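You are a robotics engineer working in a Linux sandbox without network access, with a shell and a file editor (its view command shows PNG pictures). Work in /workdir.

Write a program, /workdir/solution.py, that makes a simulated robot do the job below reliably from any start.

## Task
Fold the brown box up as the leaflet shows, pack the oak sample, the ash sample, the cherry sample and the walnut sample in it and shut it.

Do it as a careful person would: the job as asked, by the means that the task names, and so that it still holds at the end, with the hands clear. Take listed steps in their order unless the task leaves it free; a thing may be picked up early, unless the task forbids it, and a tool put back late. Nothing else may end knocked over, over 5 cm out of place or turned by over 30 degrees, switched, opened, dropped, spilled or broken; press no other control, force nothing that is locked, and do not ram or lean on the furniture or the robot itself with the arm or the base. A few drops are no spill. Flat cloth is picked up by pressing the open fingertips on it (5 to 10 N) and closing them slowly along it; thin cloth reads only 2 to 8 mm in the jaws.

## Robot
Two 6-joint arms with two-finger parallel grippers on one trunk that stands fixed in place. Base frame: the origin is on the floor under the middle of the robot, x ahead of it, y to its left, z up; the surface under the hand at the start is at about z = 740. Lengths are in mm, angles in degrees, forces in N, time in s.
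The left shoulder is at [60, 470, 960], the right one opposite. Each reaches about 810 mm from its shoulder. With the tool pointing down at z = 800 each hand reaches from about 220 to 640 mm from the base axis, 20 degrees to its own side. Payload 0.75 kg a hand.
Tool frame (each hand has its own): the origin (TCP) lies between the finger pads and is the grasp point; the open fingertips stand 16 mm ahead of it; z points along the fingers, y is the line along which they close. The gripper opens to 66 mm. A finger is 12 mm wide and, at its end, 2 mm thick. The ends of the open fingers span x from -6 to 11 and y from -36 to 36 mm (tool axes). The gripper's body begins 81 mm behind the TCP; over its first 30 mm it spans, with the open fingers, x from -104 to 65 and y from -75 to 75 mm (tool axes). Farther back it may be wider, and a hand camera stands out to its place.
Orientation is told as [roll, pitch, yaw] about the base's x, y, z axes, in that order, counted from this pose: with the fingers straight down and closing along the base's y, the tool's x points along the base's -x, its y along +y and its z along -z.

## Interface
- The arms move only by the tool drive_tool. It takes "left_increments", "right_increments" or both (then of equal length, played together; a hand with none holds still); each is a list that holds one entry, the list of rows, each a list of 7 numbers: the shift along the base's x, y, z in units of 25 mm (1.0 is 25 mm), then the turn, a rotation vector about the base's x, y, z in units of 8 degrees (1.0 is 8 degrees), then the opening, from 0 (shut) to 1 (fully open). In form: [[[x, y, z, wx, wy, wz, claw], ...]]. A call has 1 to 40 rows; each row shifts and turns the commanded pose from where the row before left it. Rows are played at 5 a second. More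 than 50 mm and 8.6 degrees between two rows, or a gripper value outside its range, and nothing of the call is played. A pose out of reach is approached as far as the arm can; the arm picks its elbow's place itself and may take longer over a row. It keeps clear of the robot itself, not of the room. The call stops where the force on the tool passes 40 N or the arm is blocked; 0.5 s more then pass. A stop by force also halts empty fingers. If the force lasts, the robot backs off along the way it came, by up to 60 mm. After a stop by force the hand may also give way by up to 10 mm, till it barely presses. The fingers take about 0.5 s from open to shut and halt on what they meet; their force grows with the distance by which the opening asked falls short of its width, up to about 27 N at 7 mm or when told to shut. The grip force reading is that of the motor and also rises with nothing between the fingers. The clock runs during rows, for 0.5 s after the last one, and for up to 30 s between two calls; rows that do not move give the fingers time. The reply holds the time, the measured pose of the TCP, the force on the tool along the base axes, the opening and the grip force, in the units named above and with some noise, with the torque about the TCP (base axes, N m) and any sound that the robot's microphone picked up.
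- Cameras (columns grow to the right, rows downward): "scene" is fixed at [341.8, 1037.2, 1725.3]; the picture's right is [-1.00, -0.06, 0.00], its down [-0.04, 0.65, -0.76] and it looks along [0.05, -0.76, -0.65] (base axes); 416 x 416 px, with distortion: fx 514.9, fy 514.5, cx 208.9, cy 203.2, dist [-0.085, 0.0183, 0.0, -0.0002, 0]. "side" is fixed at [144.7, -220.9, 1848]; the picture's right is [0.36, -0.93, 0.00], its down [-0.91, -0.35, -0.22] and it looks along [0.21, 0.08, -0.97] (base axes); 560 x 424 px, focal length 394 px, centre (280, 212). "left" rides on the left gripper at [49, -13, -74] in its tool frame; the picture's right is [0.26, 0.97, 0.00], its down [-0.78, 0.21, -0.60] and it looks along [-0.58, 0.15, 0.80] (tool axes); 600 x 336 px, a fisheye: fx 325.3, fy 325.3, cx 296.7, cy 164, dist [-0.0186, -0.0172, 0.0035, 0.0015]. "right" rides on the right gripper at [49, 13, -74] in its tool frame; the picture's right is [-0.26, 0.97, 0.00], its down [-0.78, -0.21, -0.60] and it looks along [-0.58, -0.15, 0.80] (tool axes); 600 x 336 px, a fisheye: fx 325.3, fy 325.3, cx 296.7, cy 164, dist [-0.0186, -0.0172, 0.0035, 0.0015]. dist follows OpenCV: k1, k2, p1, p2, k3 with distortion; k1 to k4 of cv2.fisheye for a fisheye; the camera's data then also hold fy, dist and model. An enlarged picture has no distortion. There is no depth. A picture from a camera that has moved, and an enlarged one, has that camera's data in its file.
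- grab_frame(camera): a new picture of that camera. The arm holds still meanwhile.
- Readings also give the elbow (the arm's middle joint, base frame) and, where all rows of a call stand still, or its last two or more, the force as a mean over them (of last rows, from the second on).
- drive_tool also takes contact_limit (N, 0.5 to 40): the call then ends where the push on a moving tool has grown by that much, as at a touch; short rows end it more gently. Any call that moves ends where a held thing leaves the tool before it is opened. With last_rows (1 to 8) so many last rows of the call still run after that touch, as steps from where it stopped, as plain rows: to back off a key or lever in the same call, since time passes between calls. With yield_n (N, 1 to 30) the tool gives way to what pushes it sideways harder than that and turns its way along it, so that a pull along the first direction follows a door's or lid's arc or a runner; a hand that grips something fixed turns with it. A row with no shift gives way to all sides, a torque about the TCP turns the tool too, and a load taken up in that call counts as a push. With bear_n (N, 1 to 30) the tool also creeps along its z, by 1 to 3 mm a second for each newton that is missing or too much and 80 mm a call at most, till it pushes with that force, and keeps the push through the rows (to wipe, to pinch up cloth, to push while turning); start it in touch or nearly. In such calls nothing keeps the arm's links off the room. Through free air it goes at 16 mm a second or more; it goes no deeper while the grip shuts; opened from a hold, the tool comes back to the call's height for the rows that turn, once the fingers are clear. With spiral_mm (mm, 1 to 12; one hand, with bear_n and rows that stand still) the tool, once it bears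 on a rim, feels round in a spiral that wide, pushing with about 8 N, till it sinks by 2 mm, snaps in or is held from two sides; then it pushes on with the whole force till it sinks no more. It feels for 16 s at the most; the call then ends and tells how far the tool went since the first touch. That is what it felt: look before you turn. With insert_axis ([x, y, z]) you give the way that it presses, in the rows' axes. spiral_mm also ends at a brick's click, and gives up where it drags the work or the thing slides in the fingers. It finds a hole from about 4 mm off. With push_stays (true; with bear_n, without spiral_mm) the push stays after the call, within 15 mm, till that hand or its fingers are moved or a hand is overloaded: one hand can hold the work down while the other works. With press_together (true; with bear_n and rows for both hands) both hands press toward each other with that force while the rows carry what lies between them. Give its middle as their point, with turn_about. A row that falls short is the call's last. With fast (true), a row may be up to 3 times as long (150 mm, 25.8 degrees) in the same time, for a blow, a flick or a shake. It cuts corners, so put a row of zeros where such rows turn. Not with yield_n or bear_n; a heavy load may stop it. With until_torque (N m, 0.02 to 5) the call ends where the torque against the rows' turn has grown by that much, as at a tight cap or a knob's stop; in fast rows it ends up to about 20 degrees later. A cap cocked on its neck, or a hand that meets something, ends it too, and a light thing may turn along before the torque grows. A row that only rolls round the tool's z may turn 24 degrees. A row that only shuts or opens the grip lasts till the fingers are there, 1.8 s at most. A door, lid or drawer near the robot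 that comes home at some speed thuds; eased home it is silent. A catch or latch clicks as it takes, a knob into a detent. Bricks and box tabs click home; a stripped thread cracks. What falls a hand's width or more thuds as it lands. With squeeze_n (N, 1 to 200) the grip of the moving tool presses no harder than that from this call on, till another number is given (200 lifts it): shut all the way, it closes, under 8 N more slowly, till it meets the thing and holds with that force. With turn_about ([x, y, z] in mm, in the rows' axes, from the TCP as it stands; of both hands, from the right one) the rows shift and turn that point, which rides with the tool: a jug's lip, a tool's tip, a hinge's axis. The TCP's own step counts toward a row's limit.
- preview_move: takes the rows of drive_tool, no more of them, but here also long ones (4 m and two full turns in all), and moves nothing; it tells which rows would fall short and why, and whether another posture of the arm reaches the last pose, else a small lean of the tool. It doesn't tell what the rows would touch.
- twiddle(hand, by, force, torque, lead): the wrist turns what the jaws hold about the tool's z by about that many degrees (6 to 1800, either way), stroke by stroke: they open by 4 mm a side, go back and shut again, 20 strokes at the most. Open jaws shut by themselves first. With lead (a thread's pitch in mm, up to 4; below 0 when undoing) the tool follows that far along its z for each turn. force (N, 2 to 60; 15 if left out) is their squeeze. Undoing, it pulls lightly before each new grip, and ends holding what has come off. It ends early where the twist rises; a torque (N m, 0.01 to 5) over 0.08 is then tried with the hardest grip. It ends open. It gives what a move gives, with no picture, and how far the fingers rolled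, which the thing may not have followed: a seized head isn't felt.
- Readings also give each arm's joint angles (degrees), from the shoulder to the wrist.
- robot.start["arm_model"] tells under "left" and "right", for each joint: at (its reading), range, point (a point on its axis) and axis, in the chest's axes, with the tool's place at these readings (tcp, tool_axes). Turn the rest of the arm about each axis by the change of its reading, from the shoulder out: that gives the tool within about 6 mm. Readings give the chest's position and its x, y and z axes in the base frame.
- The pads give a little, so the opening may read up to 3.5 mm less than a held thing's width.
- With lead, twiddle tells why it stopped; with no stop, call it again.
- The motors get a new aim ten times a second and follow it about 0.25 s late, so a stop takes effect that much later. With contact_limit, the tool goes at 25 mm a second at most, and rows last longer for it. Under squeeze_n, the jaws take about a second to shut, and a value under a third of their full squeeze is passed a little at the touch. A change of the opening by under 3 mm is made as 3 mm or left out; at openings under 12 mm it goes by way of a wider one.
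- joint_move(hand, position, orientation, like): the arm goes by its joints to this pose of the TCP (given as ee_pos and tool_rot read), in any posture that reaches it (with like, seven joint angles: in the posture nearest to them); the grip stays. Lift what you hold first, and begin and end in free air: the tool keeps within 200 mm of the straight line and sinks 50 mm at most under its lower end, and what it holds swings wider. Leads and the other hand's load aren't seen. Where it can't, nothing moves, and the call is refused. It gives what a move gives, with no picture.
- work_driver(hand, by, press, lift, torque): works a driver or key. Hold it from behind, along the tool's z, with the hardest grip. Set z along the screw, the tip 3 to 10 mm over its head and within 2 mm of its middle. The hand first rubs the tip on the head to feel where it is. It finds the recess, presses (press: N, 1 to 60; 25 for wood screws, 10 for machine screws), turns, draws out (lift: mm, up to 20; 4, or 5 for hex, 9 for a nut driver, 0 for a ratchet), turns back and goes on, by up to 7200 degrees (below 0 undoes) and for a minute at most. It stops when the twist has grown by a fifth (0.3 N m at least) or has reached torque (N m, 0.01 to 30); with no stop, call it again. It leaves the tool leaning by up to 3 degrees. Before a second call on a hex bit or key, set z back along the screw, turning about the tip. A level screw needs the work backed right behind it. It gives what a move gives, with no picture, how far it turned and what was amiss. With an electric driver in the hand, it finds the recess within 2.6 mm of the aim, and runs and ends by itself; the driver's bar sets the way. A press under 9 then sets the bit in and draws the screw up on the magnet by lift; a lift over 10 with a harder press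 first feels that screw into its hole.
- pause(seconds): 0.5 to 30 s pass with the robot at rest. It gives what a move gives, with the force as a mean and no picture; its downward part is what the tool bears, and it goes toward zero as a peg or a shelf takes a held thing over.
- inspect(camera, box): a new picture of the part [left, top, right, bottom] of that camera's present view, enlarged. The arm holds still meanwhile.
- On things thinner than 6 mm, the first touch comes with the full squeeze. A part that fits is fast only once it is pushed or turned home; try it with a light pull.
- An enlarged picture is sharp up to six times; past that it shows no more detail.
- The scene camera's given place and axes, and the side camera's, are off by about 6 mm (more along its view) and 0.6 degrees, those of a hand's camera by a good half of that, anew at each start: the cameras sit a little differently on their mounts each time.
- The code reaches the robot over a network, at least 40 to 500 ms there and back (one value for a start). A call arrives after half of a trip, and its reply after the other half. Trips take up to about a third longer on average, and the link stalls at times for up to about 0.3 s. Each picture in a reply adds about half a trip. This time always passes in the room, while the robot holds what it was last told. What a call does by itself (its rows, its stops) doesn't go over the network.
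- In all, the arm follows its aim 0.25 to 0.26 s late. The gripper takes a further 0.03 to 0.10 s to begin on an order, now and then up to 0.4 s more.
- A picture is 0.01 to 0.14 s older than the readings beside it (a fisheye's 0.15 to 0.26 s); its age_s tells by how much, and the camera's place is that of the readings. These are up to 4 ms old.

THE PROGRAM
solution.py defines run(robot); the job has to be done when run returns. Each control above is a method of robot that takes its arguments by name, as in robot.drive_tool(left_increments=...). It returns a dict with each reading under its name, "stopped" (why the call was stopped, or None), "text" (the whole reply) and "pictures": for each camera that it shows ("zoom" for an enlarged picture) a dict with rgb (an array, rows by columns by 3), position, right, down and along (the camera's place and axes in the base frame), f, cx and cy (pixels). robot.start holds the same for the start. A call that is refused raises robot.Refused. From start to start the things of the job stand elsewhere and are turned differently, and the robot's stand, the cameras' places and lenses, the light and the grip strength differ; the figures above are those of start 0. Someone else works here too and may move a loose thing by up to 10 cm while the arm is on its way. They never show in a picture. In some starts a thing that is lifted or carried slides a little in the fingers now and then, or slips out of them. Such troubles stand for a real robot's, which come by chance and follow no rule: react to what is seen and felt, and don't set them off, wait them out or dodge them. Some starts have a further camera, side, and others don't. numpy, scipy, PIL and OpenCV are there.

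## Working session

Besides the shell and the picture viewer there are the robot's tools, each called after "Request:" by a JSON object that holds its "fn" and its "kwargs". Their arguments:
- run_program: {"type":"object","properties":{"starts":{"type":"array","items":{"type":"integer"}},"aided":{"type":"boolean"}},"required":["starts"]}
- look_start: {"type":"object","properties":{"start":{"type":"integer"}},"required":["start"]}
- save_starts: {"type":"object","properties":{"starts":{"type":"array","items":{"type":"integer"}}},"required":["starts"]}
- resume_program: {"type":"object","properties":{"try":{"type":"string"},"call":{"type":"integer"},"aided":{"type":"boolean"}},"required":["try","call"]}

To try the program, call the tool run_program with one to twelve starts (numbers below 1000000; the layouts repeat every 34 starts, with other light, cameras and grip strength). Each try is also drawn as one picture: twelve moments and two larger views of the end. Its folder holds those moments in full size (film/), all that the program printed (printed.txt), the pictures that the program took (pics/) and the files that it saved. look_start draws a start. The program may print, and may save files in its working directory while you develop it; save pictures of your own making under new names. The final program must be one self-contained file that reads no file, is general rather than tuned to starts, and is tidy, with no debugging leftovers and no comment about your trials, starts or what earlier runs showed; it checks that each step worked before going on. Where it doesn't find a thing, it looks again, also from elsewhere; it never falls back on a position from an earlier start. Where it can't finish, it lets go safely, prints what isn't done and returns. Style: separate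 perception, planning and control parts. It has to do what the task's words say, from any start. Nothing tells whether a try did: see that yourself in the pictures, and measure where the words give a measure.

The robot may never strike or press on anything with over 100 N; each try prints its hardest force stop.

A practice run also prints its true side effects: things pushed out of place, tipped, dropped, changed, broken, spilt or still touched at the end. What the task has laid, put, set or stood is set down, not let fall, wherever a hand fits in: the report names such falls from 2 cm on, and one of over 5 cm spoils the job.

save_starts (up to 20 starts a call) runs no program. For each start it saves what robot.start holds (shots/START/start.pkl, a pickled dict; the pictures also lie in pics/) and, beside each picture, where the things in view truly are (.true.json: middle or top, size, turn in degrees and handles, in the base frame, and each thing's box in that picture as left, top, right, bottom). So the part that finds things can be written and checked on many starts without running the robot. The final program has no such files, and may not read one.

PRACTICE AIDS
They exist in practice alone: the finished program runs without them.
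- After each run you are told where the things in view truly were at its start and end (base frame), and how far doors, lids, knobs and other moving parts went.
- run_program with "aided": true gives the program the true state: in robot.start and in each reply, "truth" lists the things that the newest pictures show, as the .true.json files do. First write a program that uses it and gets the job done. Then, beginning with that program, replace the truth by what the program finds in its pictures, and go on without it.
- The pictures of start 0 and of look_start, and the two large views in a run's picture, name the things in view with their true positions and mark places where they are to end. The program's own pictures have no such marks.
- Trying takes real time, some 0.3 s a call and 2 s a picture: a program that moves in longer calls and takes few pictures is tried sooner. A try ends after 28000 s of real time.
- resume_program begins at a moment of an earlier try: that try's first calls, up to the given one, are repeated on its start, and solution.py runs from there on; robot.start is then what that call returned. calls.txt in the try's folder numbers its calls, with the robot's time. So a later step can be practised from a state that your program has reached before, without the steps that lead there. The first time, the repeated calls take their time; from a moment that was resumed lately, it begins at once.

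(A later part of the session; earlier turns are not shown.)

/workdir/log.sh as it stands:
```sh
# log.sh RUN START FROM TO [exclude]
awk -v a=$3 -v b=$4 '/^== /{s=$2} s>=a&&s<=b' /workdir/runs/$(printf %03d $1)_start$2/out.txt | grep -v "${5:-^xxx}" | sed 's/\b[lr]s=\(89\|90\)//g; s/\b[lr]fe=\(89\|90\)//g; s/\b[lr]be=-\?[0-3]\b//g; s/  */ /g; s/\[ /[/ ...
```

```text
truly, at the start (base frame, mm): brown box middle [440.0, 14.0, 741.0], turned -170.0 degrees; oak sample middle [307.0, 247.0, 750.0], turned -8.0 degrees; brown box inside top [441.0, 12.0, 743.0], turned -170.0 degrees; ash sample middle [484.0, -466.0, 750.0], turned 29.0 degrees; cherry sample middle [496.0, 326.0, 750.0], turned -113.0 degrees; walnut sample middle [311.0, -475.0, 750.0], turned -152.0 degrees; brown box right lid wing middle [382.0, -232.0, 741.0], turned to 0.0 degrees (shut 90.0, open 0.0); brown box right back ear middle [351.0, -121.0, 741.0], turned to 0.0 degrees (shut 90.0, open 0.0); brown box right front ear middle [310.0, 109.0, 741.0], turned to -0.0 degrees (shut 90.0, open 0.0); brown box lid middle [481.0, -211.0, 741.0], turned to 0.0 degrees (shut 90.0, open 0.0); brown box front wall middle [419.0, 129.0, 741.0], turned to -0.0 degrees (shut 90.0, open 0.0); brown box right side middle [330.0, -6.0, 741.0], turned to 0.0 degrees (shut 90.0, open 0.0); brown box back wall middle [461.0, -101.0, 741.0], turned to -0.0 degrees (shut 90.0, open 0.0); brown box wall top middle [414.0, 157.0, 741.0], turned to -0.0 degrees (shut 90.0, open 0.0); brown box inner wall middle [409.0, 184.0, 741.0], turned to 0.0 degrees (shut 90.0, open 0.0); brown box lid flap middle [500.0, -316.0, 741.0], turned to 0.0 degrees (shut 90.0, open 0.0)
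truly, at the end (base frame, mm): brown box middle [394.0, 66.0, 741.0], turned 177.0 degrees; oak sample middle [424.0, 99.0, 753.0], turned -93.0 degrees; brown box inside top [394.0, 64.0, 743.0], turned 177.0 degrees; ash sample middle [421.0, 19.0, 753.0], turned 87.0 degrees; cherry sample middle [363.0, 96.0, 753.0], turned 86.0 degrees; walnut sample middle [358.0, 19.0, 753.0], turned 87.0 degrees; brown box lid flap middle [376.0, -254.0, 789.0], turned to 61.5 degrees (shut 90.0, open 0.0); brown box wall top middle [399.0, 154.0, 792.0], turned to 88.6 degrees (shut 90.0, open 0.0); brown box left lid wing middle [459.0, -166.0, 776.0], turned to 102.2 degrees (shut 90.0, open 0.0); brown box front wall middle [399.0, 157.0, 767.0], turned to 89.4 degrees (shut 90.0, open 0.0); brown box lid middle [382.0, -161.0, 757.0], turned to 5.3 degrees (shut 90.0, open 0.0); brown box inner wall middle [399.0, 150.0, 767.0], turned to 90.6 degrees (shut 90.0, open 0.0); brown box right lid wing middle [303.0, -157.0, 776.0], turned to 101.3 degrees (shut 90.0, open 0.0); brown box right side middle [307.0, 70.0, 767.0], turned to 89.1 degrees (shut 90.0, open 0.0); brown box left side middle [481.0, 61.0, 767.0], turned to 89.1 degrees (shut 90.0, open 0.0); brown box back wall middle [388.0, -51.0, 743.0], turned to 3.1 degrees (shut 90.0, open 0.0)
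truly, parts that move: brown box right lid wing turns from 90 (shut) to 0 (open) degrees: 0 at the start, 0 to 170.9 on the way, 101.3 at the end; brown box right back ear turns from 90 (shut) to 0 (open) degrees: 0 at the start, -13 to 154.5 on the way, 89.3 at the end; brown box right front ear turns from 90 (shut) to 0 (open) degrees: -0 at the start, -13.1 to 139.7 on the way, 89.6 at the end; brown box lid turns from 90 (shut) to 0 (open) degrees: 0 at the start, -0.5 to 54.4 on the way, 5.3 at the end; brown box front wall turns from 90 (shut) to 0 (open) degrees: -0 at the start, -0.2 to 90.5 on the way, 89.4 at the end; brown box right side turns from 90 (shut) to 0 (open) degrees: 0 at the start, 0 to 140.9 on the way, 89.1 at the end; brown box back wall turns from 90 (shut) to 0 (open) degrees: -0 at the start, -0.7 to 7.7 on the way, 3.1 at the end; brown box wall top turns from 90 (shut) to 0 (open) degrees: -0 at the start, -0 to 111.9 on the way, 88.6 at the end

start 306497: the program ran to its end; ended at 1148 s after 518 calls; force stops 0; side effects: none; picture: runs/093_start306497/film.png
truly, at the start (base frame, mm): brown box middle [348.0, 35.0, 741.0], turned 37.0 degrees; oak sample middle [425.0, 321.0, 750.0], turned -89.0 degrees; brown box inside top [347.0, 36.0, 743.0], turned 37.0 degrees; ash sample middle [614.0, -209.0, 750.0], turned 74.0 degrees; cherry sample middle [422.0, 453.0, 750.0], turned -13.0 degrees; walnut sample middle [277.0, -235.0, 750.0], turned -31.0 degrees; brown box front wall middle [418.0, -59.0, 741.0], turned to -0.0 degrees (shut 90.0, open 0.0); brown box left front ear middle [329.0, -126.0, 741.0], turned to -0.0 degrees (shut 90.0, open 0.0); brown box left side middle [259.0, -32.0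, 741.0], turned to 0.0 degrees (shut 90.0, open 0.0); brown box wall top middle [435.0, -82.0, 741.0], turned to -0.0 degrees (shut 90.0, open 0.0); brown box inner wall middle [452.0, -104.0, 741.0], turned to 0.0 degrees (shut 90.0, open 0.0); brown box right lid wing middle [290.0, 281.0, 741.0], turned to 0.0 degrees (shut 90.0, open 0.0); brown box right back ear middle [368.0, 194.0, 741.0], turned to 0.0 degrees (shut 90.0, open 0.0); brown box right front ear middle [508.0, 7.0, 741.0], turned to -0.0 degrees (shut 90.0, open 0.0); brown box right side middle [437.0, 102.0, 741.0], turned to 0.0 degrees (shut 90.0, open 0.0); brown box back wall middle [278.0, 128.0, 741.0], turned to -0.0 degrees (shut 90.0, open 0.0)
truly, at the end (base frame, mm): brown box middle [397.0, -70.0, 741.0], turned 4.0 degrees; oak sample middle [421.0, -23.0, 753.0], turned -85.0 degrees; brown box inside top [396.0, -68.0, 743.0], turned 4.0 degrees; ash sample middle [429.0, -101.0, 753.0], turned 94.0 degrees; cherry sample middle [361.0, -27.0, 753.0], turned -85.0 degrees; walnut sample middle [368.0, -108.0, 753.0], turned 94.0 degrees; brown box lid flap middle [372.0, 250.0, 786.0], turned to 61.6 degrees (shut 90.0, open 0.0); brown box right lid wing middle [457.0, 164.0, 775.0], turned to 102.4 degrees (shut 90.0, open 0.0); brown box wall top middle [403.0, -158.0, 792.0], turned to 82.2 degrees (shut 90.0, open 0.0); brown box lid middle [379.0, 157.0, 755.0], turned to 5.4 degrees (shut 90.0, open 0.0); brown box front wall middle [404.0, -161.0, 767.0], turned to 89.5 degrees (shut 90.0, open 0.0); brown box inner wall middle [403.0, -154.0, 768.0], turned to 96.9 degrees (shut 90.0, open 0.0); brown box left lid wing middle [301.0, 152.0, 775.0], turned to 101.1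 degrees (shut 90.0, open 0.0); brown box left side middle [310.0, -76.0, 767.0], turned to 88.8 degrees (shut 90.0, open 0.0); brown box back wall middle [388.0, 47.0, 743.0], turned to 2.5 degrees (shut 90.0, open 0.0); brown box right side middle [483.0, -63.0, 767.0], turned to 88.8 degrees (shut 90.0, open 0.0)
truly, parts that move: brown box front wall turns from 90 (shut) to 0 (open) degrees: -0 at the start, -0.2 to 90.5 on the way, 89.5 at the end; brown box left front ear turns from 90 (shut) to 0 (open) degrees: -0 at the start, -24.8 to 141.3 on the way, 89.6 at the end; brown box left side turns from 90 (shut) to 0 (open) degrees: 0 at the start, 0 to 145.2 on the way, 88.8 at the end; brown box wall top turns from 90 (shut) to 0 (open) degrees: -0 at the start, -0 to 109.4 on the way, 82.2 at the end; brown box inner wall turns from 90 (shut) to 0 (open) degrees: 0 at the start, -0.1 to 110.4 on the way, 96.9 at the end; brown box right lid wing turns from 90 (shut) to 0 (open) degrees: 0 at the start, -0.1 to 172 on the way, 102.4 at the end; brown box right back ear turns from 90 (shut) to 0 (open) degrees: 0 at the start, -31.5 to 154.1 on the way, 89.1 at the end; brown box right front ear turns from 90 (shut) to 0 (open) degrees: -0 at the start, -31.5 to 149.8 on the way, 89.6 at the end

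start 902367: the program ran to its end; ended at 1185 s after 544 calls; force stops 0; side effects: none; picture: runs/093_start902367/film.png
truly, at the start (base frame, mm): brown box middle [470.0, -93.0, 741.0], turned 35.0 degrees; oak sample middle [445.0, 416.0, 750.0], turned 41.0 degrees; brown box inside top [469.0, -91.0, 743.0], turned 35.0 degrees; ash sample middle [666.0, -391.0, 750.0], turned -19.0 degrees; cherry sample middle [492.0, 261.0, 750.0], turned -163.0 degrees; walnut sample middle [509.0, -397.0, 750.0], turned 81.0 degrees; brown box left lid wing middle [253.0, 39.0, 741.0], turned to 0.0 degrees (shut 90.0, open 0.0); brown box left side middle [378.0, -157.0, 741.0], turned to 0.0 degrees (shut 90.0, open 0.0); brown box lid middle [338.0, 94.0, 741.0], turned to 0.0 degrees (shut 90.0, open 0.0); brown box left front ear middle [446.0, -253.0, 741.0], turned to -0.0 degrees (shut 90.0, open 0.0); brown box lid flap middle [277.0, 182.0, 741.0], turned to 0.0 degrees (shut 90.0, open 0.0); brown box left back ear middle [312.0, -62.0, 741.0], turned to 0.0 degrees (shut 90.0, open 0.0); brown box back wall middle [402.0, 3.0, 741.0], turned to -0.0 degrees (shut 90.0, open 0.0); brown box right lid wing middle [420.0, 155.0, 741.0], turned to 0.0 degrees (shut 90.0, open 0.0); brown box front wall middle [537.0, -188.0, 741.0], turned to -0.0 degrees (shut 90.0, open 0.0); brown box wall top middle [553.0, -211.0, 741.0], turned to -0.0 degrees (shut 90.0, open 0.0)
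truly, at the end (base frame, mm): brown box middle [382.0, -62.0, 741.0], turned 4.0 degrees; oak sample middle [408.0, -11.0, 753.0], turned -86.0 degrees; brown box inside top [382.0, -60.0, 743.0], turned 4.0 degrees; ash sample middle [417.0, -91.0, 753.0], turned 94.0 degrees; cherry sample middle [345.0, -15.0, 753.0], turned 94.0 degrees; walnut sample middle [352.0, -94.0, 753.0], turned 94.0 degrees; brown box lid flap middle [361.0, 259.0, 785.0], turned to 58.0 degrees (shut 90.0, open 0.0); brown box right lid wing middle [445.0, 171.0, 774.0], turned to 102.4 degrees (shut 90.0, open 0.0); brown box wall top middle [388.0, -150.0, 792.0], turned to 88.8 degrees (shut 90.0, open 0.0); brown box lid middle [367.0, 165.0, 755.0], turned to 5.5 degrees (shut 90.0, open 0.0); brown box front wall middle [388.0, -153.0, 767.0], turned to 89.4 degrees (shut 90.0, open 0.0); brown box inner wall middle [387.0, -146.0, 767.0], turned to 90.4 degrees (shut 90.0, open 0.0); brown box left lid wing middle [289.0, 161.0, 774.0], turned to 102.1 degrees (shut 90.0, open 0.0); brown box left side middle [295.0, -67.0, 767.0], turned to 89.2 degrees (shut 90.0, open 0.0); brown box right side middle [469.0, -56.0, 767.0], turned to 89.1 degrees (shut 90.0, open 0.0); brown box back wall middle [374.0, 55.0, 742.0], turned to 2.0 degrees (shut 90.0, open 0.0)
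truly, parts that move: brown box left lid wing turns from 90 (shut) to 0 (open) degrees: 0 at the start, 0 to 172 on the way, 102.1 at the end; brown box left side turns from 90 (shut) to 0 (open) degrees: 0 at the start, 0 to 146.7 on the way, 89.2 at the end; brown box lid turns from 90 (shut) to 0 (open) degrees: 0 at the start, -0.5 to 57.8 on the way, 5.5 at the end; brown box left front ear turns from 90 (shut) to 0 (open) degrees: -0 at the start, -27.9 to 141.5 on the way, 89.6 at the end; brown box lid flap turns from 90 (shut) to 0 (open) degrees: 0 at the start, 0 to 104.4 on the way, 58 at the end; brown box left back ear turns from 90 (shut) to 0 (open) degrees: 0 at the start, -27.9 to 157 on the way, 90.9 at the end; brown box back wall turns from 90 (shut) to 0 (open) degrees: -0 at the start, -0.3 to 6.7 on the way, 2 at the end; brown box right lid wing turns from 90 (shut) to 0 (open) degrees: 0 at the start, 0 to 172 on the way, 102.4 at the end

start 905653: the program ran to its end; ended at 1164 s after 554 calls; force stops 1, the hardest at 40 N; side effects: none; picture: runs/093_start905653/film.png
truly, at the start (base frame, mm): brown box middle [303.0, -35.0, 741.0], turned 14.0 degrees; oak sample middle [498.0, 356.0, 750.0], turned 4.0 degrees; brown box inside top [302.0, -34.0, 743.0], turned 14.0 degrees; ash sample middle [338.0, -299.0, 750.0], turned -54.0 degrees; cherry sample middle [474.0, 227.0, 750.0], turned -148.0 degrees; walnut sample middle [429.0, -270.0, 750.0], turned -65.0 degrees; brown box right lid wing middle [343.0, 214.0, 741.0], turned to 0.0 degrees (shut 90.0, open 0.0); brown box right back ear middle [382.0, 105.0, 741.0], turned to 0.0 degrees (shut 90.0, open 0.0); brown box lid middle [246.0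, 186.0, 741.0], turned to 0.0 degrees (shut 90.0, open 0.0); brown box back wall middle [274.0, 78.0, 741.0], turned to -0.0 degrees (shut 90.0, open 0.0); brown box inner wall middle [346.0, -203.0, 741.0], turned to 0.0 degrees (shut 90.0, open 0.0); brown box wall top middle [339.0, -176.0, 741.0], turned to -0.0 degrees (shut 90.0, open 0.0); brown box right side middle [411.0, -8.0, 741.0], turned to 0.0 degrees (shut 90.0, open 0.0); brown box front wall middle [332.0, -148.0, 741.0], turned to -0.0 degrees (shut 90.0, open 0.0); brown box lid flap middle [219.0, 289.0, 741.0], turned to 0.0 degrees (shut 90.0, open 0.0); brown box right front ear middle [440.0, -121.0, 741.0], turned to -0.0 degrees (shut 90.0, open 0.0)
truly, at the end (base frame, mm): brown box middle [391.0, -61.0, 741.0], turned 5.0 degrees; oak sample middle [416.0, -7.0, 753.0], turned -85.0 degrees; brown box inside top [391.0, -59.0, 743.0], turned 5.0 degrees; ash sample middle [427.0, -87.0, 753.0], turned 94.0 degrees; cherry sample middle [353.0, -14.0, 753.0], turned 95.0 degrees; walnut sample middle [364.0, -100.0, 753.0], turned -85.0 degrees; brown box lid flap middle [363.0, 260.0, 784.0], turned to 58.2 degrees (shut 90.0, open 0.0); brown box right lid wing middle [448.0, 174.0, 774.0], turned to 102.2 degrees (shut 90.0, open 0.0); brown box wall top middle [399.0, -149.0, 792.0], turned to 85.3 degrees (shut 90.0, open 0.0); brown box lid middle [371.0, 166.0, 755.0], turned to 4.6 degrees (shut 90.0, open 0.0); brown box front wall middle [399.0, -152.0, 767.0], turned to 89.4 degrees (shut 90.0, open 0.0); brown box inner wall middle [398.0, -145.0, 767.0], turned to 93.8 degrees (shut 90.0, open 0.0); brown box left lid wing middle [293.0, 160.0, 774.0], turned to 102.2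 degrees (shut 90.0, open 0.0); brown box left side middle [304.0, -68.0, 767.0], turned to 89.0 degrees (shut 90.0, open 0.0); brown box back wall middle [381.0, 56.0, 743.0], turned to 2.6 degrees (shut 90.0, open 0.0); brown box right side middle [478.0, -53.0, 767.0], turned to 89.0 degrees (shut 90.0, open 0.0)
truly, parts that move: brown box right lid wing turns from 90 (shut) to 0 (open) degrees: 0 at the start, 0 to 172 on the way, 102.2 at the end; brown box right back ear turns from 90 (shut) to 0 (open) degrees: 0 at the start, -29.9 to 155.3 on the way, 89.7 at the end; brown box lid turns from 90 (shut) to 0 (open) degrees: 0 at the start, -0.5 to 52.3 on the way, 4.6 at the end; brown box back wall turns from 90 (shut) to 0 (open) degrees: -0 at the start, -0.2 to 23.6 on the way, 2.6 at the end; brown box inner wall turns from 90 (shut) to 0 (open) degrees: 0 at the start, -1.5 to 108.7 on the way, 93.8 at the end; brown box wall top turns from 90 (shut) to 0 (open) degrees: -0 at the start, -0 to 111.1 on the way, 85.3 at the end; brown box right side turns from 90 (shut) to 0 (open) degrees: 0 at the start, 0 to 147.4 on the way, 89 at the end; brown box front wall turns from 90 (shut) to 0 (open) degrees: -0 at the start, -0.2 to 90.5 on the way, 89.4 at the end

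start 759574: the program ran to its end; ended at 1144 s after 518 calls; force stops 0; side effects: none; picture: runs/093_start759574/film.png
truly, at the start (base frame, mm): brown box middle [419.0, -121.0, 741.0], turned 12.0 degrees; oak sample middle [430.0, 376.0, 750.0], turned -134.0 degrees; brown box inside top [419.0, -119.0, 743.0], turned 12.0 degrees; ash sample middle [352.0, -419.0, 750.0], turned 23.0 degrees; cherry sample middle [501.0, 247.0, 750.0], turned -27.0 degrees; walnut sample middle [526.0, -366.0, 750.0], turned 126.0 degrees; brown box lid middle [372.0, 102.0, 741.0], turned to 0.0 degrees (shut 90.0, open 0.0); brown box left lid wing middle [272.0, 84.0, 741.0], turned to 0.0 degrees (shut 90.0, open 0.0); brown box back wall middle [395.0, -7.0, 741.0], turned to -0.0 degrees (shut 90.0, open 0.0); brown box lid flap middle [350.0, 207.0, 741.0], turned to 0.0 degrees (shut 90.0, open 0.0); brown box left back ear middle [286.0, -31.0, 741.0], turned to 0.0 degrees (shut 90.0, open 0.0); brown box right lid wing middle [470.0, 127.0, 741.0], turned to 0.0 degrees (shut 90.0, open 0.0); brown box left front ear middle [335.0, -259.0, 741.0], turned to -0.0 degrees (shut 90.0, open 0.0); brown box right back ear middle [504.0, 16.0, 741.0], turned to 0.0 degrees (shut 90.0, open 0.0); brown box left side middle [310.0, -144.0, 741.0], turned to 0.0 degrees (shut 90.0, open 0.0); brown box front wall middle [444.0, -235.0, 741.0], turned to -0.0 degrees (shut 90.0, open 0.0)
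truly, at the end (base frame, mm): brown box middle [394.0, -59.0, 741.0], turned 3.0 degrees; oak sample middle [420.0, -9.0, 753.0], turned 93.0 degrees; brown box inside top [394.0, -57.0, 743.0], turned 3.0 degrees; ash sample middle [428.0, -88.0, 753.0], turned 93.0 degrees; cherry sample middle [360.0, -9.0, 753.0], turned -86.0 degrees; walnut sample middle [364.0, -96.0, 753.0], turned -87.0 degrees; brown box lid flap middle [375.0, 262.0, 785.0], turned to 58.0 degrees (shut 90.0, open 0.0); brown box right lid wing middle [458.0, 174.0, 775.0], turned to 102.4 degrees (shut 90.0, open 0.0); brown box lid middle [381.0, 168.0, 755.0], turned to 4.9 degrees (shut 90.0, open 0.0); brown box wall top middle [399.0, -147.0, 792.0], turned to 90.3 degrees (shut 90.0, open 0.0); brown box left lid wing middle [303.0, 164.0, 775.0], turned to 100.9 degrees (shut 90.0, open 0.0); brown box front wall middle [399.0, -151.0, 767.0], turned to 89.4 degrees (shut 90.0, open 0.0); brown box inner wall middle [399.0, -143.0, 767.0], turned to 88.9 degrees (shut 90.0, open 0.0); brown box back wall middle [387.0, 58.0, 743.0], turned to 2.7 degrees (shut 90.0, open 0.0); brown box left side middle [307.0, -64.0, 767.0], turned to 89.2 degrees (shut 90.0, open 0.0); brown box right side middle [481.0, -54.0, 767.0], turned to 89.2 degrees (shut 90.0, open 0.0)
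truly, parts that move: brown box lid turns from 90 (shut) to 0 (open) degrees: 0 at the start, -0.5 to 51.6 on the way, 4.9 at the end; brown box left lid wing turns from 90 (shut) to 0 (open) degrees: 0 at the start, 0 to 170.2 on the way, 100.9 at the end; brown box back wall turns from 90 (shut) to 0 (open) degrees: -0 at the start, -0.2 to 23.8 on the way, 2.7 at the end; brown box lid flap turns from 90 (shut) to 0 (open) degrees: 0 at the start, 0 to 101.9 on the way, 58 at the end; brown box left back ear turns from 90 (shut) to 0 (open) degrees: 0 at the start, -25.3 to 156.1 on the way, 90.4 at the end; brown box right lid wing turns from 90 (shut) to 0 (open) degrees: 0 at the start, 0 to 172 on the way, 102.4 at the end; brown box left front ear turns from 90 (shut) to 0 (open) degrees: -0 at the start, -25.4 to 139.6 on the way, 89.6 at the end; brown box right back ear turns from 90 (shut) to 0 (open) degrees: 0 at the start, -29.6 to 157 on the way, 90.9 at the end

start 859386: the program ran to its end; ended at 1206 s after 546 calls; force stops 0; side effects: none; picture: runs/093_start859386/film.png
truly, at the start (base frame, mm): brown box middle [398.0, -232.0, 741.0], turned -9.0 degrees; oak sample middle [395.0, 304.0, 750.0], turned 64.0 degrees; brown box inside top [398.0, -230.0, 743.0], turned -9.0 degrees; ash sample middle [335.0, -484.0, 750.0], turned -164.0 degrees; cherry sample middle [535.0, 169.0, 750.0], turned -121.0 degrees; walnut sample middle [650.0, -445.0, 750.0], turned -173.0 degrees; brown box left lid wing middle [334.0, 13.0, 741.0], turned to 0.0 degrees (shut 90.0, open 0.0); brown box left back ear middle [306.0, -99.0, 741.0], turned to 0.0 degrees (shut 90.0, open 0.0); brown box inner wall middle [370.0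, -403.0, 741.0], turned to 0.0 degrees (shut 90.0, open 0.0); brown box wall top middle [375.0, -375.0, 741.0], turned to -0.0 degrees (shut 90.0, open 0.0); brown box front wall middle [379.0, -347.0, 741.0], turned to -0.0 degrees (shut 90.0, open 0.0); brown box right front ear middle [489.0, -365.0, 741.0], turned to -0.0 degrees (shut 90.0, open 0.0); brown box lid middle [434.0, -6.0, 741.0], turned to 0.0 degrees (shut 90.0, open 0.0); brown box back wall middle [416.0, -116.0, 741.0], turned to -0.0 degrees (shut 90.0, open 0.0); brown box lid flap middle [451.0, 99.0, 741.0], turned to 0.0 degrees (shut 90.0, open 0.0); brown box left front ear middle [269.0, -330.0, 741.0], turned to -0.0 degrees (shut 90.0, open 0.0)
truly, at the end (base frame, mm): brown box middle [394.0, -62.0, 741.0], turned 3.0 degrees; oak sample middle [424.0, -12.0, 753.0], turned 94.0 degrees; brown box inside top [394.0, -60.0, 743.0], turned 3.0 degrees; ash sample middle [429.0, -90.0, 753.0], turned 94.0 degrees; cherry sample middle [361.0, -17.0, 753.0], turned 93.0 degrees; walnut sample middle [366.0, -94.0, 753.0], turned -87.0 degrees; brown box lid flap middle [375.0, 259.0, 783.0], turned to 59.5 degrees (shut 90.0, open 0.0); brown box right lid wing middle [458.0, 171.0, 773.0], turned to 102.3 degrees (shut 90.0, open 0.0); brown box wall top middle [399.0, -150.0, 792.0], turned to 90.0 degrees (shut 90.0, open 0.0); brown box lid middle [381.0, 165.0, 754.0], turned to 4.9 degrees (shut 90.0, open 0.0); brown box front wall middle [399.0, -154.0, 767.0], turned to 89.4 degrees (shut 90.0, open 0.0); brown box left lid wing middle [303.0, 162.0, 773.0], turned to 102.1 degrees (shut 90.0, open 0.0); brown box inner wall middle [399.0, -147.0, 767.0], turned to 89.2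 degrees (shut 90.0, open 0.0); brown box left side middle [307.0, -67.0, 767.0], turned to 89.2 degrees (shut 90.0, open 0.0); brown box right side middle [480.0, -57.0, 767.0], turned to 89.2 degrees (shut 90.0, open 0.0); brown box back wall middle [387.0, 54.0, 742.0], turned to 2.0 degrees (shut 90.0, open 0.0)
truly, parts that move: brown box left lid wing turns from 90 (shut) to 0 (open) degrees: 0 at the start, 0 to 172 on the way, 102.1 at the end; brown box left back ear turns from 90 (shut) to 0 (open) degrees: 0 at the start, -26.7 to 151.1 on the way, 87.4 at the end; brown box inner wall turns from 90 (shut) to 0 (open) degrees: 0 at the start, -1.4 to 109.5 on the way, 89.2 at the end; brown box wall top turns from 90 (shut) to 0 (open) degrees: -0 at the start, -0 to 109.7 on the way, 90 at the end; brown box front wall turns from 90 (shut) to 0 (open) degrees: -0 at the start, -0.2 to 90.5 on the way, 89.4 at the end; brown box right front ear turns from 90 (shut) to 0 (open) degrees: -0 at the start, -23.9 to 150.7 on the way, 89.6 at the end; brown box lid turns from 90 (shut) to 0 (open) degrees: 0 at the start, -0.4 to 49.2 on the way, 4.9 at the end; brown box back wall turns from 90 (shut) to 0 (open) degrees: -0 at the start, -0.2 to 24.9 on the way, 2 at the end
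```

```bash
cd /workdir; for d in runs/093_start*; do echo "## $d $(grep "While\|FAILED\|Trace" $d/out.txt | cut -c1-90 | uniq -c | tr '\n' '|')"; done; W=170 ./log.sh 93 623068 13 13 "missing" | tail -22;  W=170 ./log.sh 93 623068 22 22 "missing" | head -22
```

```text
## runs/093_start306497       1 While lifting the lid: the back stays at only 4.0 degrees.|      2 While lifting the lid: the back stays at only 8.0 degrees.|      1 FAILED 22 lifting the lid|
## runs/093_start479264       2 While lifting the lid: the back stays at only 8.0 degrees.|      1 While lifting the lid: the box is not where it was.|      1 FAILED 22 lifting the lid|
## runs/093_start585293       2 While lifting the lid: the back stays at only 4.0 degrees.|      1 While lifting the lid: the back stays at only 8.0 degrees.|      1 FAILED 22 lifting the lid|
## runs/093_start623068       2 While lifting the lid: the back stays at only 8.0 degrees.|      1 While lifting the lid: the back stays at only 4.0 degrees.|      1 FAILED 22 lifting the lid|
## runs/093_start632052       3 While lifting the lid: the back stays at only 8.0 degrees.|      1 FAILED 22 lifting the lid|
## runs/093_start639579       3 While lifting the lid: the back stays at only 8.0 degrees.|      1 FAILED 22 lifting the lid|
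## runs/093_start666262       3 While lifting the lid: the back stays at only 8.0 degrees.|      1 FAILED 22 lifting the lid|
## runs/093_start759574       3 While lifting the lid: the back stays at only 4.0 degrees.|      1 FAILED 22 lifting the lid|
## runs/093_start859386       3 While lifting the lid: the back stays at only 4.0 degrees.|      1 FAILED 22 lifting the lid|
## runs/093_start892547       2 While lifting the lid: the back stays at only 4.0 degrees.|      1 While lifting the lid: the box is not where it was.|      1 FAILED 22 lifting the lid|
## runs/093_start902367       1 While lifting the lid: the back stays at only 4.0 degrees.|      2 While lifting the lid: the back stays at only 8.0 degrees.|      1 FAILED 22 lifting the lid|
## runs/093_start905653       1 While laying the blank out: stopped in row 7 (right hand): the force on the tool passed it|      1 While lifting the lid: the back stays at only 4.0 degrees.|      2 While lifting the lid: the back stays at only 8.0 degrees.|      1 FAILED 22 lifting the lid|
449 nip<get_behind R[2 305 5] e[2 1 0] F[4 -3 -3] w66 lf=10 rbe=88 lbe=91 iw=96 B(1,2,-0) 
451 get_behind<raise_back R[1 357 2] e[1 3 2] F[-4 14 17] w64 lf=10 rbe=88 lbe=91 iw=96 B(1,2,-0) 
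453 get_behind<raise_back R[1 342 27] e[1 8 2] F[-4 12 3] w66 lf=49 rbe=88 lbe=91 iw=96 B(1,2,-0) 
457 raise_back<attempt R[4 323 18] e[4 1 1] F[1 -1 5] w2 lf=63 rbe=88 lbe=91 iw=96 B(1,2,-0) 
458 lift<hold L[-2 156 29] e[-2 -0 -4] F[6 7 -3] w66 lf=63 rbe=88 lbe=91 iw=96 B(1,2,-0) 
462 hold<hoist L[2 -46 75] e[2 -1 -3] F[1 2 2] w50 lf=63 wt=83 iw=96 fw=90 B(1,2,-0) 
464 hold<hoist L[0 -46 26] e[0 -1 1] F[0 -1 2] w50 lf=63 iw=96 wt=83 fw=90 B(1,2,-0) 
465 hold<hoist L[0 -44 8] e[0 1 2] F[-0 -0 2] w50 lf=62 iw=96 fw=90 wt=83 lbe=91 B(1,2,-0) 
466 settle<hold L[-3 -46 4] e[-3 -1 -2] F[-4 -4 2] w50 lf=62 iw=96 fw=90 wt=83 B(1,2,-0) 
467 settle<hold L[-0 -44 5] e[-0 1 -1] F[-2 -2 -0] w50 lf=62 iw=96 fw=90 wt=83 lbe=91 B(1,2,-0) 
468 hold<hoist L[-0 -44 2] e[-0 1 -1] F[-4 -4 12] w49 lf=62 iw=96 fw=90 wt=83 lbe=91 B(1,2,-0) 
469 hold<hoist L[-0 -44 2] e[-0 1 -1] F[-4 -2 21] w49 lf=62 iw=96 fw=90 wt=83 lbe=91 B(1,2,-0) 
474 hoist<raise_back R[-3 192 215] e[-3 3 -1] F[-8 7 -4] w2 lf=38 iw=96 fw=90 wt=83 l=10 lbe=91 B(-0,4,-1) 
478 hoist<raise_back R[6 184 192] e[6 4 9] F[6 -2 4] w64 lf=38 iw=96 fw=90 wt=83 l=42 lbe=91 B(-0,4,-1) 
485 hoist<raise_back R[-2 67 203] e[-2 0 1] F[-5 6 -1] w64 lf=38 iw=96 fw=90 wt=83 l=58 lbe=91 B(1,4,-1) 
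490 hoist<raise_back R[-1 314 151] e[-1 2 -2] F[-0 -1 -2] w64 iw=96 fw=90 wt=83 lf=38 lbe=91 rbe=88 B(3,4,-0) 
494 stand_over<see_lid R[-4 482 128] e[-0 2 -2] F[0 -0 2] w64 iw=96 fw=90 wt=83 lbe=91 rbe=88 bw=6 B(3,4,-0) 
496 lift<stand_over L[1 -42 32] e[1 3 -1] F[3 2 -3] w50 wt=83 iw=96 fw=90 lbe=91 rbe=88 bw=6 B(3,4,-0) 
503 stand_over<see_lid L[0 -102 168] e[0 -1 -1] F[-0 0 -3] w64 wt=83 iw=96 fw=90 lf=38 lbe=91 rbe=88 B(3,4,-0) 
 fitting [{'back': 24, 'lid': 0, 'flap': 28}, {'back': 24, 'lid': 0, 'flap': 28}] | wt=83 iw=96 fw=90 lf=38 lbe=91 rbe=88 l=26 bw=6
 see left True [184. 241. 0.4 1.5] [401.9 58.2 180.5] [0.6 -1.5 0.2] B(2,2,-1)
507 raise_back<attempt L[1 -362 129] e[-0 -0 -1] F[5 1 -2] w64 lf=38 l=26 wt=83 fw=90 iw=96 bw=6 B(2,2,-1) 
== 22 lifting the lid real 941 oak[432, 92, 753]92/0 ash[434, 7, 753]-89/0 che[370, 89, 753]-88/0 wal[372, 4, 753]-89/0
776 lift_lid<attempt R[6 360 82] e[6 7 3] F[1 -1 2] w40 rbe=88 lf=60 lbe=91 rlw=101 llw=102 iw=96 B(-2,5,-0) 
 see right True [43. 144. 0.2 0.6] [403.2 59. 181.3] [-0.5 -0.9 0.1] B(-1,4,-0)
778 lift_lid<attempt R[-1 319 15] e[-1 -3 -1] F[-4 2 2] w40 lf=60 rbe=88 lbe=91 rlw=101 llw=102 iw=96 B(-1,4,-0) 
779 settle<lift_lid R[1 321 18] e[1 -1 1] F[4 -2 -3] w40 lf=60 rbe=88 lbe=91 rlw=101 llw=102 iw=96 B(-1,4,-0) 
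780 grip<lift_lid R[1 324 17] e[1 2 0] F[5 -1 -0] w2 lf=65 rbe=88 lbe=91 rlw=101 llw=102 iw=96 B(-1,4,-0) 
782 lift<hold L[-4 160 26] e[-0 -1 -7] F[5 8 -3] w66 lf=64 rbe=88 lbe=91 rlw=101 llw=102 iw=96 B(-1,4,-0) 
786 hold<hoist L[1 -34 92] e[1 -2 -6] F[5 5 -2] w50 lf=64 wt=83 iw=96 fw=90 llw=102 rlw=101 lbe=91 B(-1,3,-0) 
787 hold<hoist L[1 -32 45] e[1 0 0] F[2 1 1] w50 lf=64 wt=83 iw=96 fw=90 llw=102 rlw=101 lbe=91 B(-1,3,-0) 
789 hold<hoist L[-3 -33 26] e[-3 -1 -0] F[-4 -3 2] w50 lf=64 iw=96 wt=83 fw=90 llw=102 rlw=101 lbe=91 B(-1,3,-0) 
790 settle<hold L[0 -30 27] e[0 2 1] F[-2 -2 1] w50 lf=64 iw=96 wt=83 fw=90 llw=102 rlw=101 lbe=91 B(-1,3,-0) 
791 hold<hoist L[-1 -31 22] e[-1 1 -1] F[-3 -3 10] w50 lf=64 iw=96 wt=83 fw=90 llw=102 rlw=101 lbe=91 B(-1,3,-0) 
792 hold<hoist L[-0 -31 22] e[-0 1 -1] F[-4 -3 20] w50 lf=64 iw=96 wt=83 fw=90 llw=102 rlw=101 lbe=91 B(-1,3,-0) 
797 hoist<lift_lid R[-4 188 214] e[-4 -1 -3] F[-8 6 -6] w2 lf=35 iw=96 wt=83 fw=90 l=22 lbe=91 llw=102 rbe=88 B(-2,5,-0) 
801 hoist<lift_lid R[-3 177 186] e[-3 -4 2] F[6 -4 0] w64 iw=96 wt=83 fw=90 lbe=91 rbe=88 bw=2 llw=102 rlw=101 B(-2,5,-0) 
808 hoist<lift_lid R[-3 65 203] e[-3 -1 1] F[-5 5 -2] w64 iw=96 wt=83 fw=90 lbe=91 rbe=88 bw=2 l=5 llw=102 B(-2,5,-0) 
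813 hoist<lift_lid R[-3 312 152] e[-3 -0 -0] F[-1 -0 -3] w64 iw=96 wt=83 fw=90 lbe=91 rbe=88 lf=58 bw=2 llw=102 B(-2,5,-0) 
817 stand_over<see_lid R[-15 480 129] e[-2 1 -1] F[0 -2 2] w64 iw=96 wt=83 fw=90 lbe=91 rbe=88 bw=2 lf=58 l=5 B(-2,5,-0) 
818 lift<stand_over L[-2 -31 52] e[-2 1 -1] F[-0 -0 -2] w50 wt=83 iw=96 fw=90 lbe=91 rbe=88 bw=2 lf=58 l=5 B(-2,5,-0) 
825 stand_over<see_lid L[-0 -100 168] e[-0 1 -1] F[6 5 1] w65 wt=83 iw=96 fw=90 lf=58 lbe=91 rbe=88 rlw=101 l=5 B(-2,5,-0) 
 fitting [{'back': 4, 'lid': 0, 'flap': 56}, {'back': 8, 'lid': 0, 'flap': 56}] | wt=83 iw=96 fw=90 lf=58 lbe=91 rbe=88 rlw=101 l=5
 see left True [201. 236. 0.3 2.7] [400.9 55.4 180.8] [-2.4 -3.7 -0.5] B(0,1,0)
```

```bash
cd /workdir; cp -r src src_bak_run93; diff -u src_bak_run90/60_job.py src/60_job.py | grep -v "^ " | cut -c1-150 | head -230; diff -u src_bak_run90/40_planning.py src/40_planning.py | grep "^[-+]" | grep -i "wing"; for d in runs/093_start*; do grep -h "fitting.*side\|fitting.*wing" $d/out.txt | awk -F'|' '{print}' | grep -v "': [7-9][0-9]}\|': 1[01][0-9]}" | cut -c1-120; done
```

```text
--- src_bak_run90/60_job.py	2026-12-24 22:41:10.012135855 +0000
+++ src/60_job.py	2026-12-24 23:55:49.201154206 +0000
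@@ -92,8 +92,8 @@
-        survey = self.survey
-        shapes = LID_SHAPES if "back" in survey.angles else FRONT_SHAPES if 13 < survey.angles.get("front", 0) < 80 else []
+        survey, angles = self.survey, self.survey.angles
+        shapes = lid_shapes(angles) if "back" in angles else FRONT_SHAPES if 13 < angles.get("front", 0) < 80 else []
@@ -318,13 +318,13 @@
-    def hold(self, arm, aim, most=33):
+    def hold(self, arm, aim, most=33, above=75):
-            self.travel(arm, aim.copy(push=(0, 0, 0), shift=75 * Z))
+            self.travel(arm, aim.copy(push=(0, 0, 0), shift=above * Z))
@@ -343,6 +343,11 @@
+    def hold_lid(self):
+        """Presses the lid flat on the table. Once the back wall is creased, the samples' weight keeps the box down."""
+        self.hold(self.fore, pressing(vec(0, 160, 0), -Y, 38, 21).copy(opening=OPENING), above=110)
+        self.angles.update(back=0, lid=0)
+
@@ -392,6 +397,7 @@
+        If the edge slips from the finger, it is tried again, unless the panel is seen to be up all the same.
@@ -400,8 +406,10 @@
-        for squeeze in (13, 16, 12, 18):
-            self.scout.see_box(arm)
+        for slips, squeeze in enumerate((13, 16, 12, 18)):
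+            view = self.scout.see_box(arm)
+            if slips and self.survey.crease_angle(view, fold.name, min) >= 12:
+                return
@@ -420,10 +428,18 @@
-    def sweep(self, arm, fold, top, dwell):
-        """Gets a fingertip under a nipped panel and folds it well over, so that it keeps part of the angle."""
+    def get_behind(self, arm, fold, nip, top, stays):
+        """Gets a fingertip under a panel, after a nip if it lies flat, and raises it to an angle."""
+        if self.angles.get(fold.name, 0) < 25:
+            self.nip(arm, fold, nip)
+        else:
+            self.travel(arm, fold.foot(6).copy(shift=70 * Z))
+        self.angles[fold.name] = stays
-        self.move(arm, *[fold.behind(angle) for angle in np.linspace(12, top - 18, 16)])
+        self.move(arm, *[fold.behind(angle) for angle in np.linspace(12, top, 16)])
+
+    def sweep(self, arm, fold, top, dwell):
+        """Folds a raised panel well over, so that it keeps part of the angle."""
@@ -439,11 +455,7 @@
-            if self.angles.get(fold.name, 0) < 25:
-                self.nip(arm, fold, nip)
-            else:
-                self.travel(arm, fold.foot(6).copy(shift=70 * Z))
-            self.angles[fold.name] = stays
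+            self.get_behind(arm, fold, nip, top - 18, stays)
@@ -571,23 +583,10 @@
-    def crease_lid(self, fold, top, dwell, stays):
-        """Folds a wing or the flap, while the lid still lies on the table."""
-        self.hold(self.fore, pressing(vec(0, 156, 0), -Y, 45, 21).copy(opening=OPENING))
-        self.fold_up(self.aft, fold, 24, top, dwell, stays)
-
-    def swing(self, top, flip):
-        """Gets two fingertips behind the raised lid and swings it up with the back wall."""
-        start, bent = max(self.gape - 16, 6.5), self.angles.get("lid", 0)
-        behind = 110 * Y if bent > BENT else 45 * opening_out(min(start + 8, 90))
-        self.travel(self.aft, swinging_aim(start, flip, bent).copy(shift=behind))
-        self.move(self.aft, *[swinging_aim(angle, flip, bent) for angle in np.linspace(start, max(start, 62), 8)], speed=1.2)
-        self.move(self.aft, *[swinging_aim(angle, flip, bent) for angle in np.linspace(max(start, 62), top, 14)])
-
@@ -597,52 +596,65 @@
-        shapes = self.survey.fitting(views, LID_SHAPES)
+        shapes = self.survey.fitting(views, lid_shapes(self.angles))
-    def lift_lid(self):
-        """Lifts the lid by its flap, far enough for it to stay off the table."""
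-        rig, arm = self.rig, self.aft
-        self.travel(arm, lifting_aim(0, 40, 70))
-        self.scout.see_box(arm)
-        self.move(arm, lifting_aim(0, 40))
-        rig.settle(arm)
-        rig.grip(arm, 0, squeeze_n=200)
-        self.move(arm, *[lifting_aim(angle, 0) for angle in np.linspace(0, 54, 8)], rest=15)
-        self.move(arm, *[lifting_aim(angle, 0) for angle in np.linspace(54, 22, 5)], speed=1.3, rest=0)
-        self.move(arm, lifting_aim(22, 50), lifting_aim(22, 50, 45))
-        self.angles["back"] = 18
-        self.confirm("back", self.survey.crease_angle(rig.look(arm.hand), "back", 40), 12)
+    def hoist(self, spot):
+        """Stands the back wall and the lid up, with the box held down at a spot. Let go, they lean back half way.
+
+        The jaws, shut on the flap, lift the lid; then they open and one finger pushes it on.
+        """
+        arm = self.aft
+        self.hold(self.fore, pressing(spot, -Y, 10, 14))
+        self.angles["back"] = 32
+        self.move(arm, *[lifting_aim(angle) for angle in np.linspace(0, 56, 8)], rest=0)
+        self.move(arm, propping_aim(66), speed=0.6, rest=0)
+        self.move(arm, *[propping_aim(angle) for angle in np.linspace(66, 100, 6)], rest=20)
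+        self.move(arm, *[propping_aim(angle, 0) for angle in np.linspace(100, 30, 9)], propping_aim(30, 0, 70), speed=1.3)
+        self.see_lid()
+        self.confirm("back", self.gape, 14)
-        """Folds the back wall up against the ears, with the lid. Let go, they lean back half way."""
+        """Folds the back wall up against the ears, with the flap as a handle."""
+        if self.gape < 14:
+            self.rig.travel({self.aft: standing_by(self.aft.hand)})
+            self.hold_lid()
+            self.get_behind(self.aft, flap_fold(), 24, 60, 28)
+            self.move(self.aft, lifting_aim(0), speed=0.6, rest=3, squeeze_n=200)
+            self.hoist(vec(0, -45, 0))
+        self.rig.travel({self.fore: standing_by(self.fore.hand)})
+
+    def crease_lid(self, fold, top, dwell, stays):
+        """Folds a wing or the flap, with the lid laid back on the table."""
+        self.hold_lid()
+        self.fold_up(self.aft, fold, 24, top, dwell, stays)
+
+    def lift_lid(self):
+        """Takes the lid off the table again; the box is held down by way of the samples."""
-        rig.travel({arm: lifting_aim(self.gape, 40, 70).placed(self.survey.box)})
-        self.hold(self.fore, pressing(vec(0, -45, 0), -Y, 10, 14))
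-        if self.gape < 12:
-            self.lift_lid()
-        self.swing(100, 1)
-        rig.robot.pause(seconds=5)
-        self.move(arm, *[swinging_aim(angle).copy(push=(0, 0, 0)) for angle in np.linspace(100, 25, 12)],
-                  swinging_aim(25).copy(push=(0, 0, 0), shift=45 * opening_out(33)), speed=1.4)
-        self.angles["back"] = 35
-        self.withdraw(arm, 0, 70, 40)
-        self.see_lid()
-        self.confirm("back", self.angles["back"], 24)
-        rig.travel({self.fore: standing_by(self.fore.hand)})
+        if self.gape < 14:
+            self.hold_lid()
+            self.travel(arm, lifting_aim(0, 40, 70))
+            self.scout.see_box(arm)
+            self.move(arm, lifting_aim(0, 40))
+            rig.settle(arm)
+            rig.grip(arm, 0, squeeze_n=200)
+            self.hoist(vec(0, -32, SAMPLE[2]))
-        """Swings the lid over the box until its wings are inside, and keeps it there."""
-        bent = self.angles["lid"]
-        middle = float(np.clip(102 + bent, 134, 149))
+        """Gets two fingertips behind the lid, swings it over the box until its wings are inside, and keeps it there."""
+        arm, start, bent = self.aft, max(self.gape - 16, 6.5), self.angles["lid"]
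+        steep, middle = max(start, 62), float(np.clip(102 + bent, 134, 149))
-        self.swing(middle, -1)
+        self.travel(arm, swinging_aim(start, bent).copy(shift=110 * Y if bent > BENT else 45 * opening_out(min(start + 8, 90))))
+        self.move(arm, *[swinging_aim(angle, bent) for angle in np.linspace(start, steep, 8)], speed=1.2)
+        self.move(arm, *[swinging_aim(angle, bent) for angle in np.linspace(steep, middle, 14)])
-        self.move(self.aft, *[swinging_aim(angle, -1, bent) for angle in np.linspace(middle, 155, 5)], speed=0.7)
+        self.move(arm, *[swinging_aim(angle, bent) for angle in np.linspace(middle, 155, 5)], speed=0.7)
-        if self.aft.astray > 9:
+        if arm.astray > 9:
@@ -704,13 +716,14 @@
-                *[(f"folding the {word} wing", partial(folder.crease_lid, wing_fold(side), 172, 4, 99))
-                  for word, side in sides.items()],
-                ("folding the flap", partial(folder.crease_lid, flap_fold(), 108, 0, 56)),
+                *[(f"folding the {word} wing", partial(folder.crease_lid, wing_fold(side), 172, 4, 99))
+                  for word, side in sides.items()],
+                ("folding the flap", partial(folder.crease_lid, flap_fold(), 108, 0, 56)),
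+                ("lifting the lid", folder.lift_lid),
-    return Fold("wing" + TAG[side], vec(side * 82, 236, 0), side * X, 42.2, 161, upright(-Y), 15, lean=6)
+    return Fold("wing" + TAG[side], vec(side * 82, 254, 0), side * X, 42.2, 161, upright(-Y), 15, lean=6)
-def swinging_aim(angle, flip=1, bent=0.0):
+def swinging_aim(angle, bent):
  fitting [{'side+': 8}, {'side+': 16}] | rs=11
  fitting [{'side+': 22}, {'side+': 24}] | rs=21
  fitting [{'wing-': 10}, {'wing-': 62}] | lbe=91 rbe=90 rlw=103 llw=13 lf=40 ls=89 rs=89 iw=90
```

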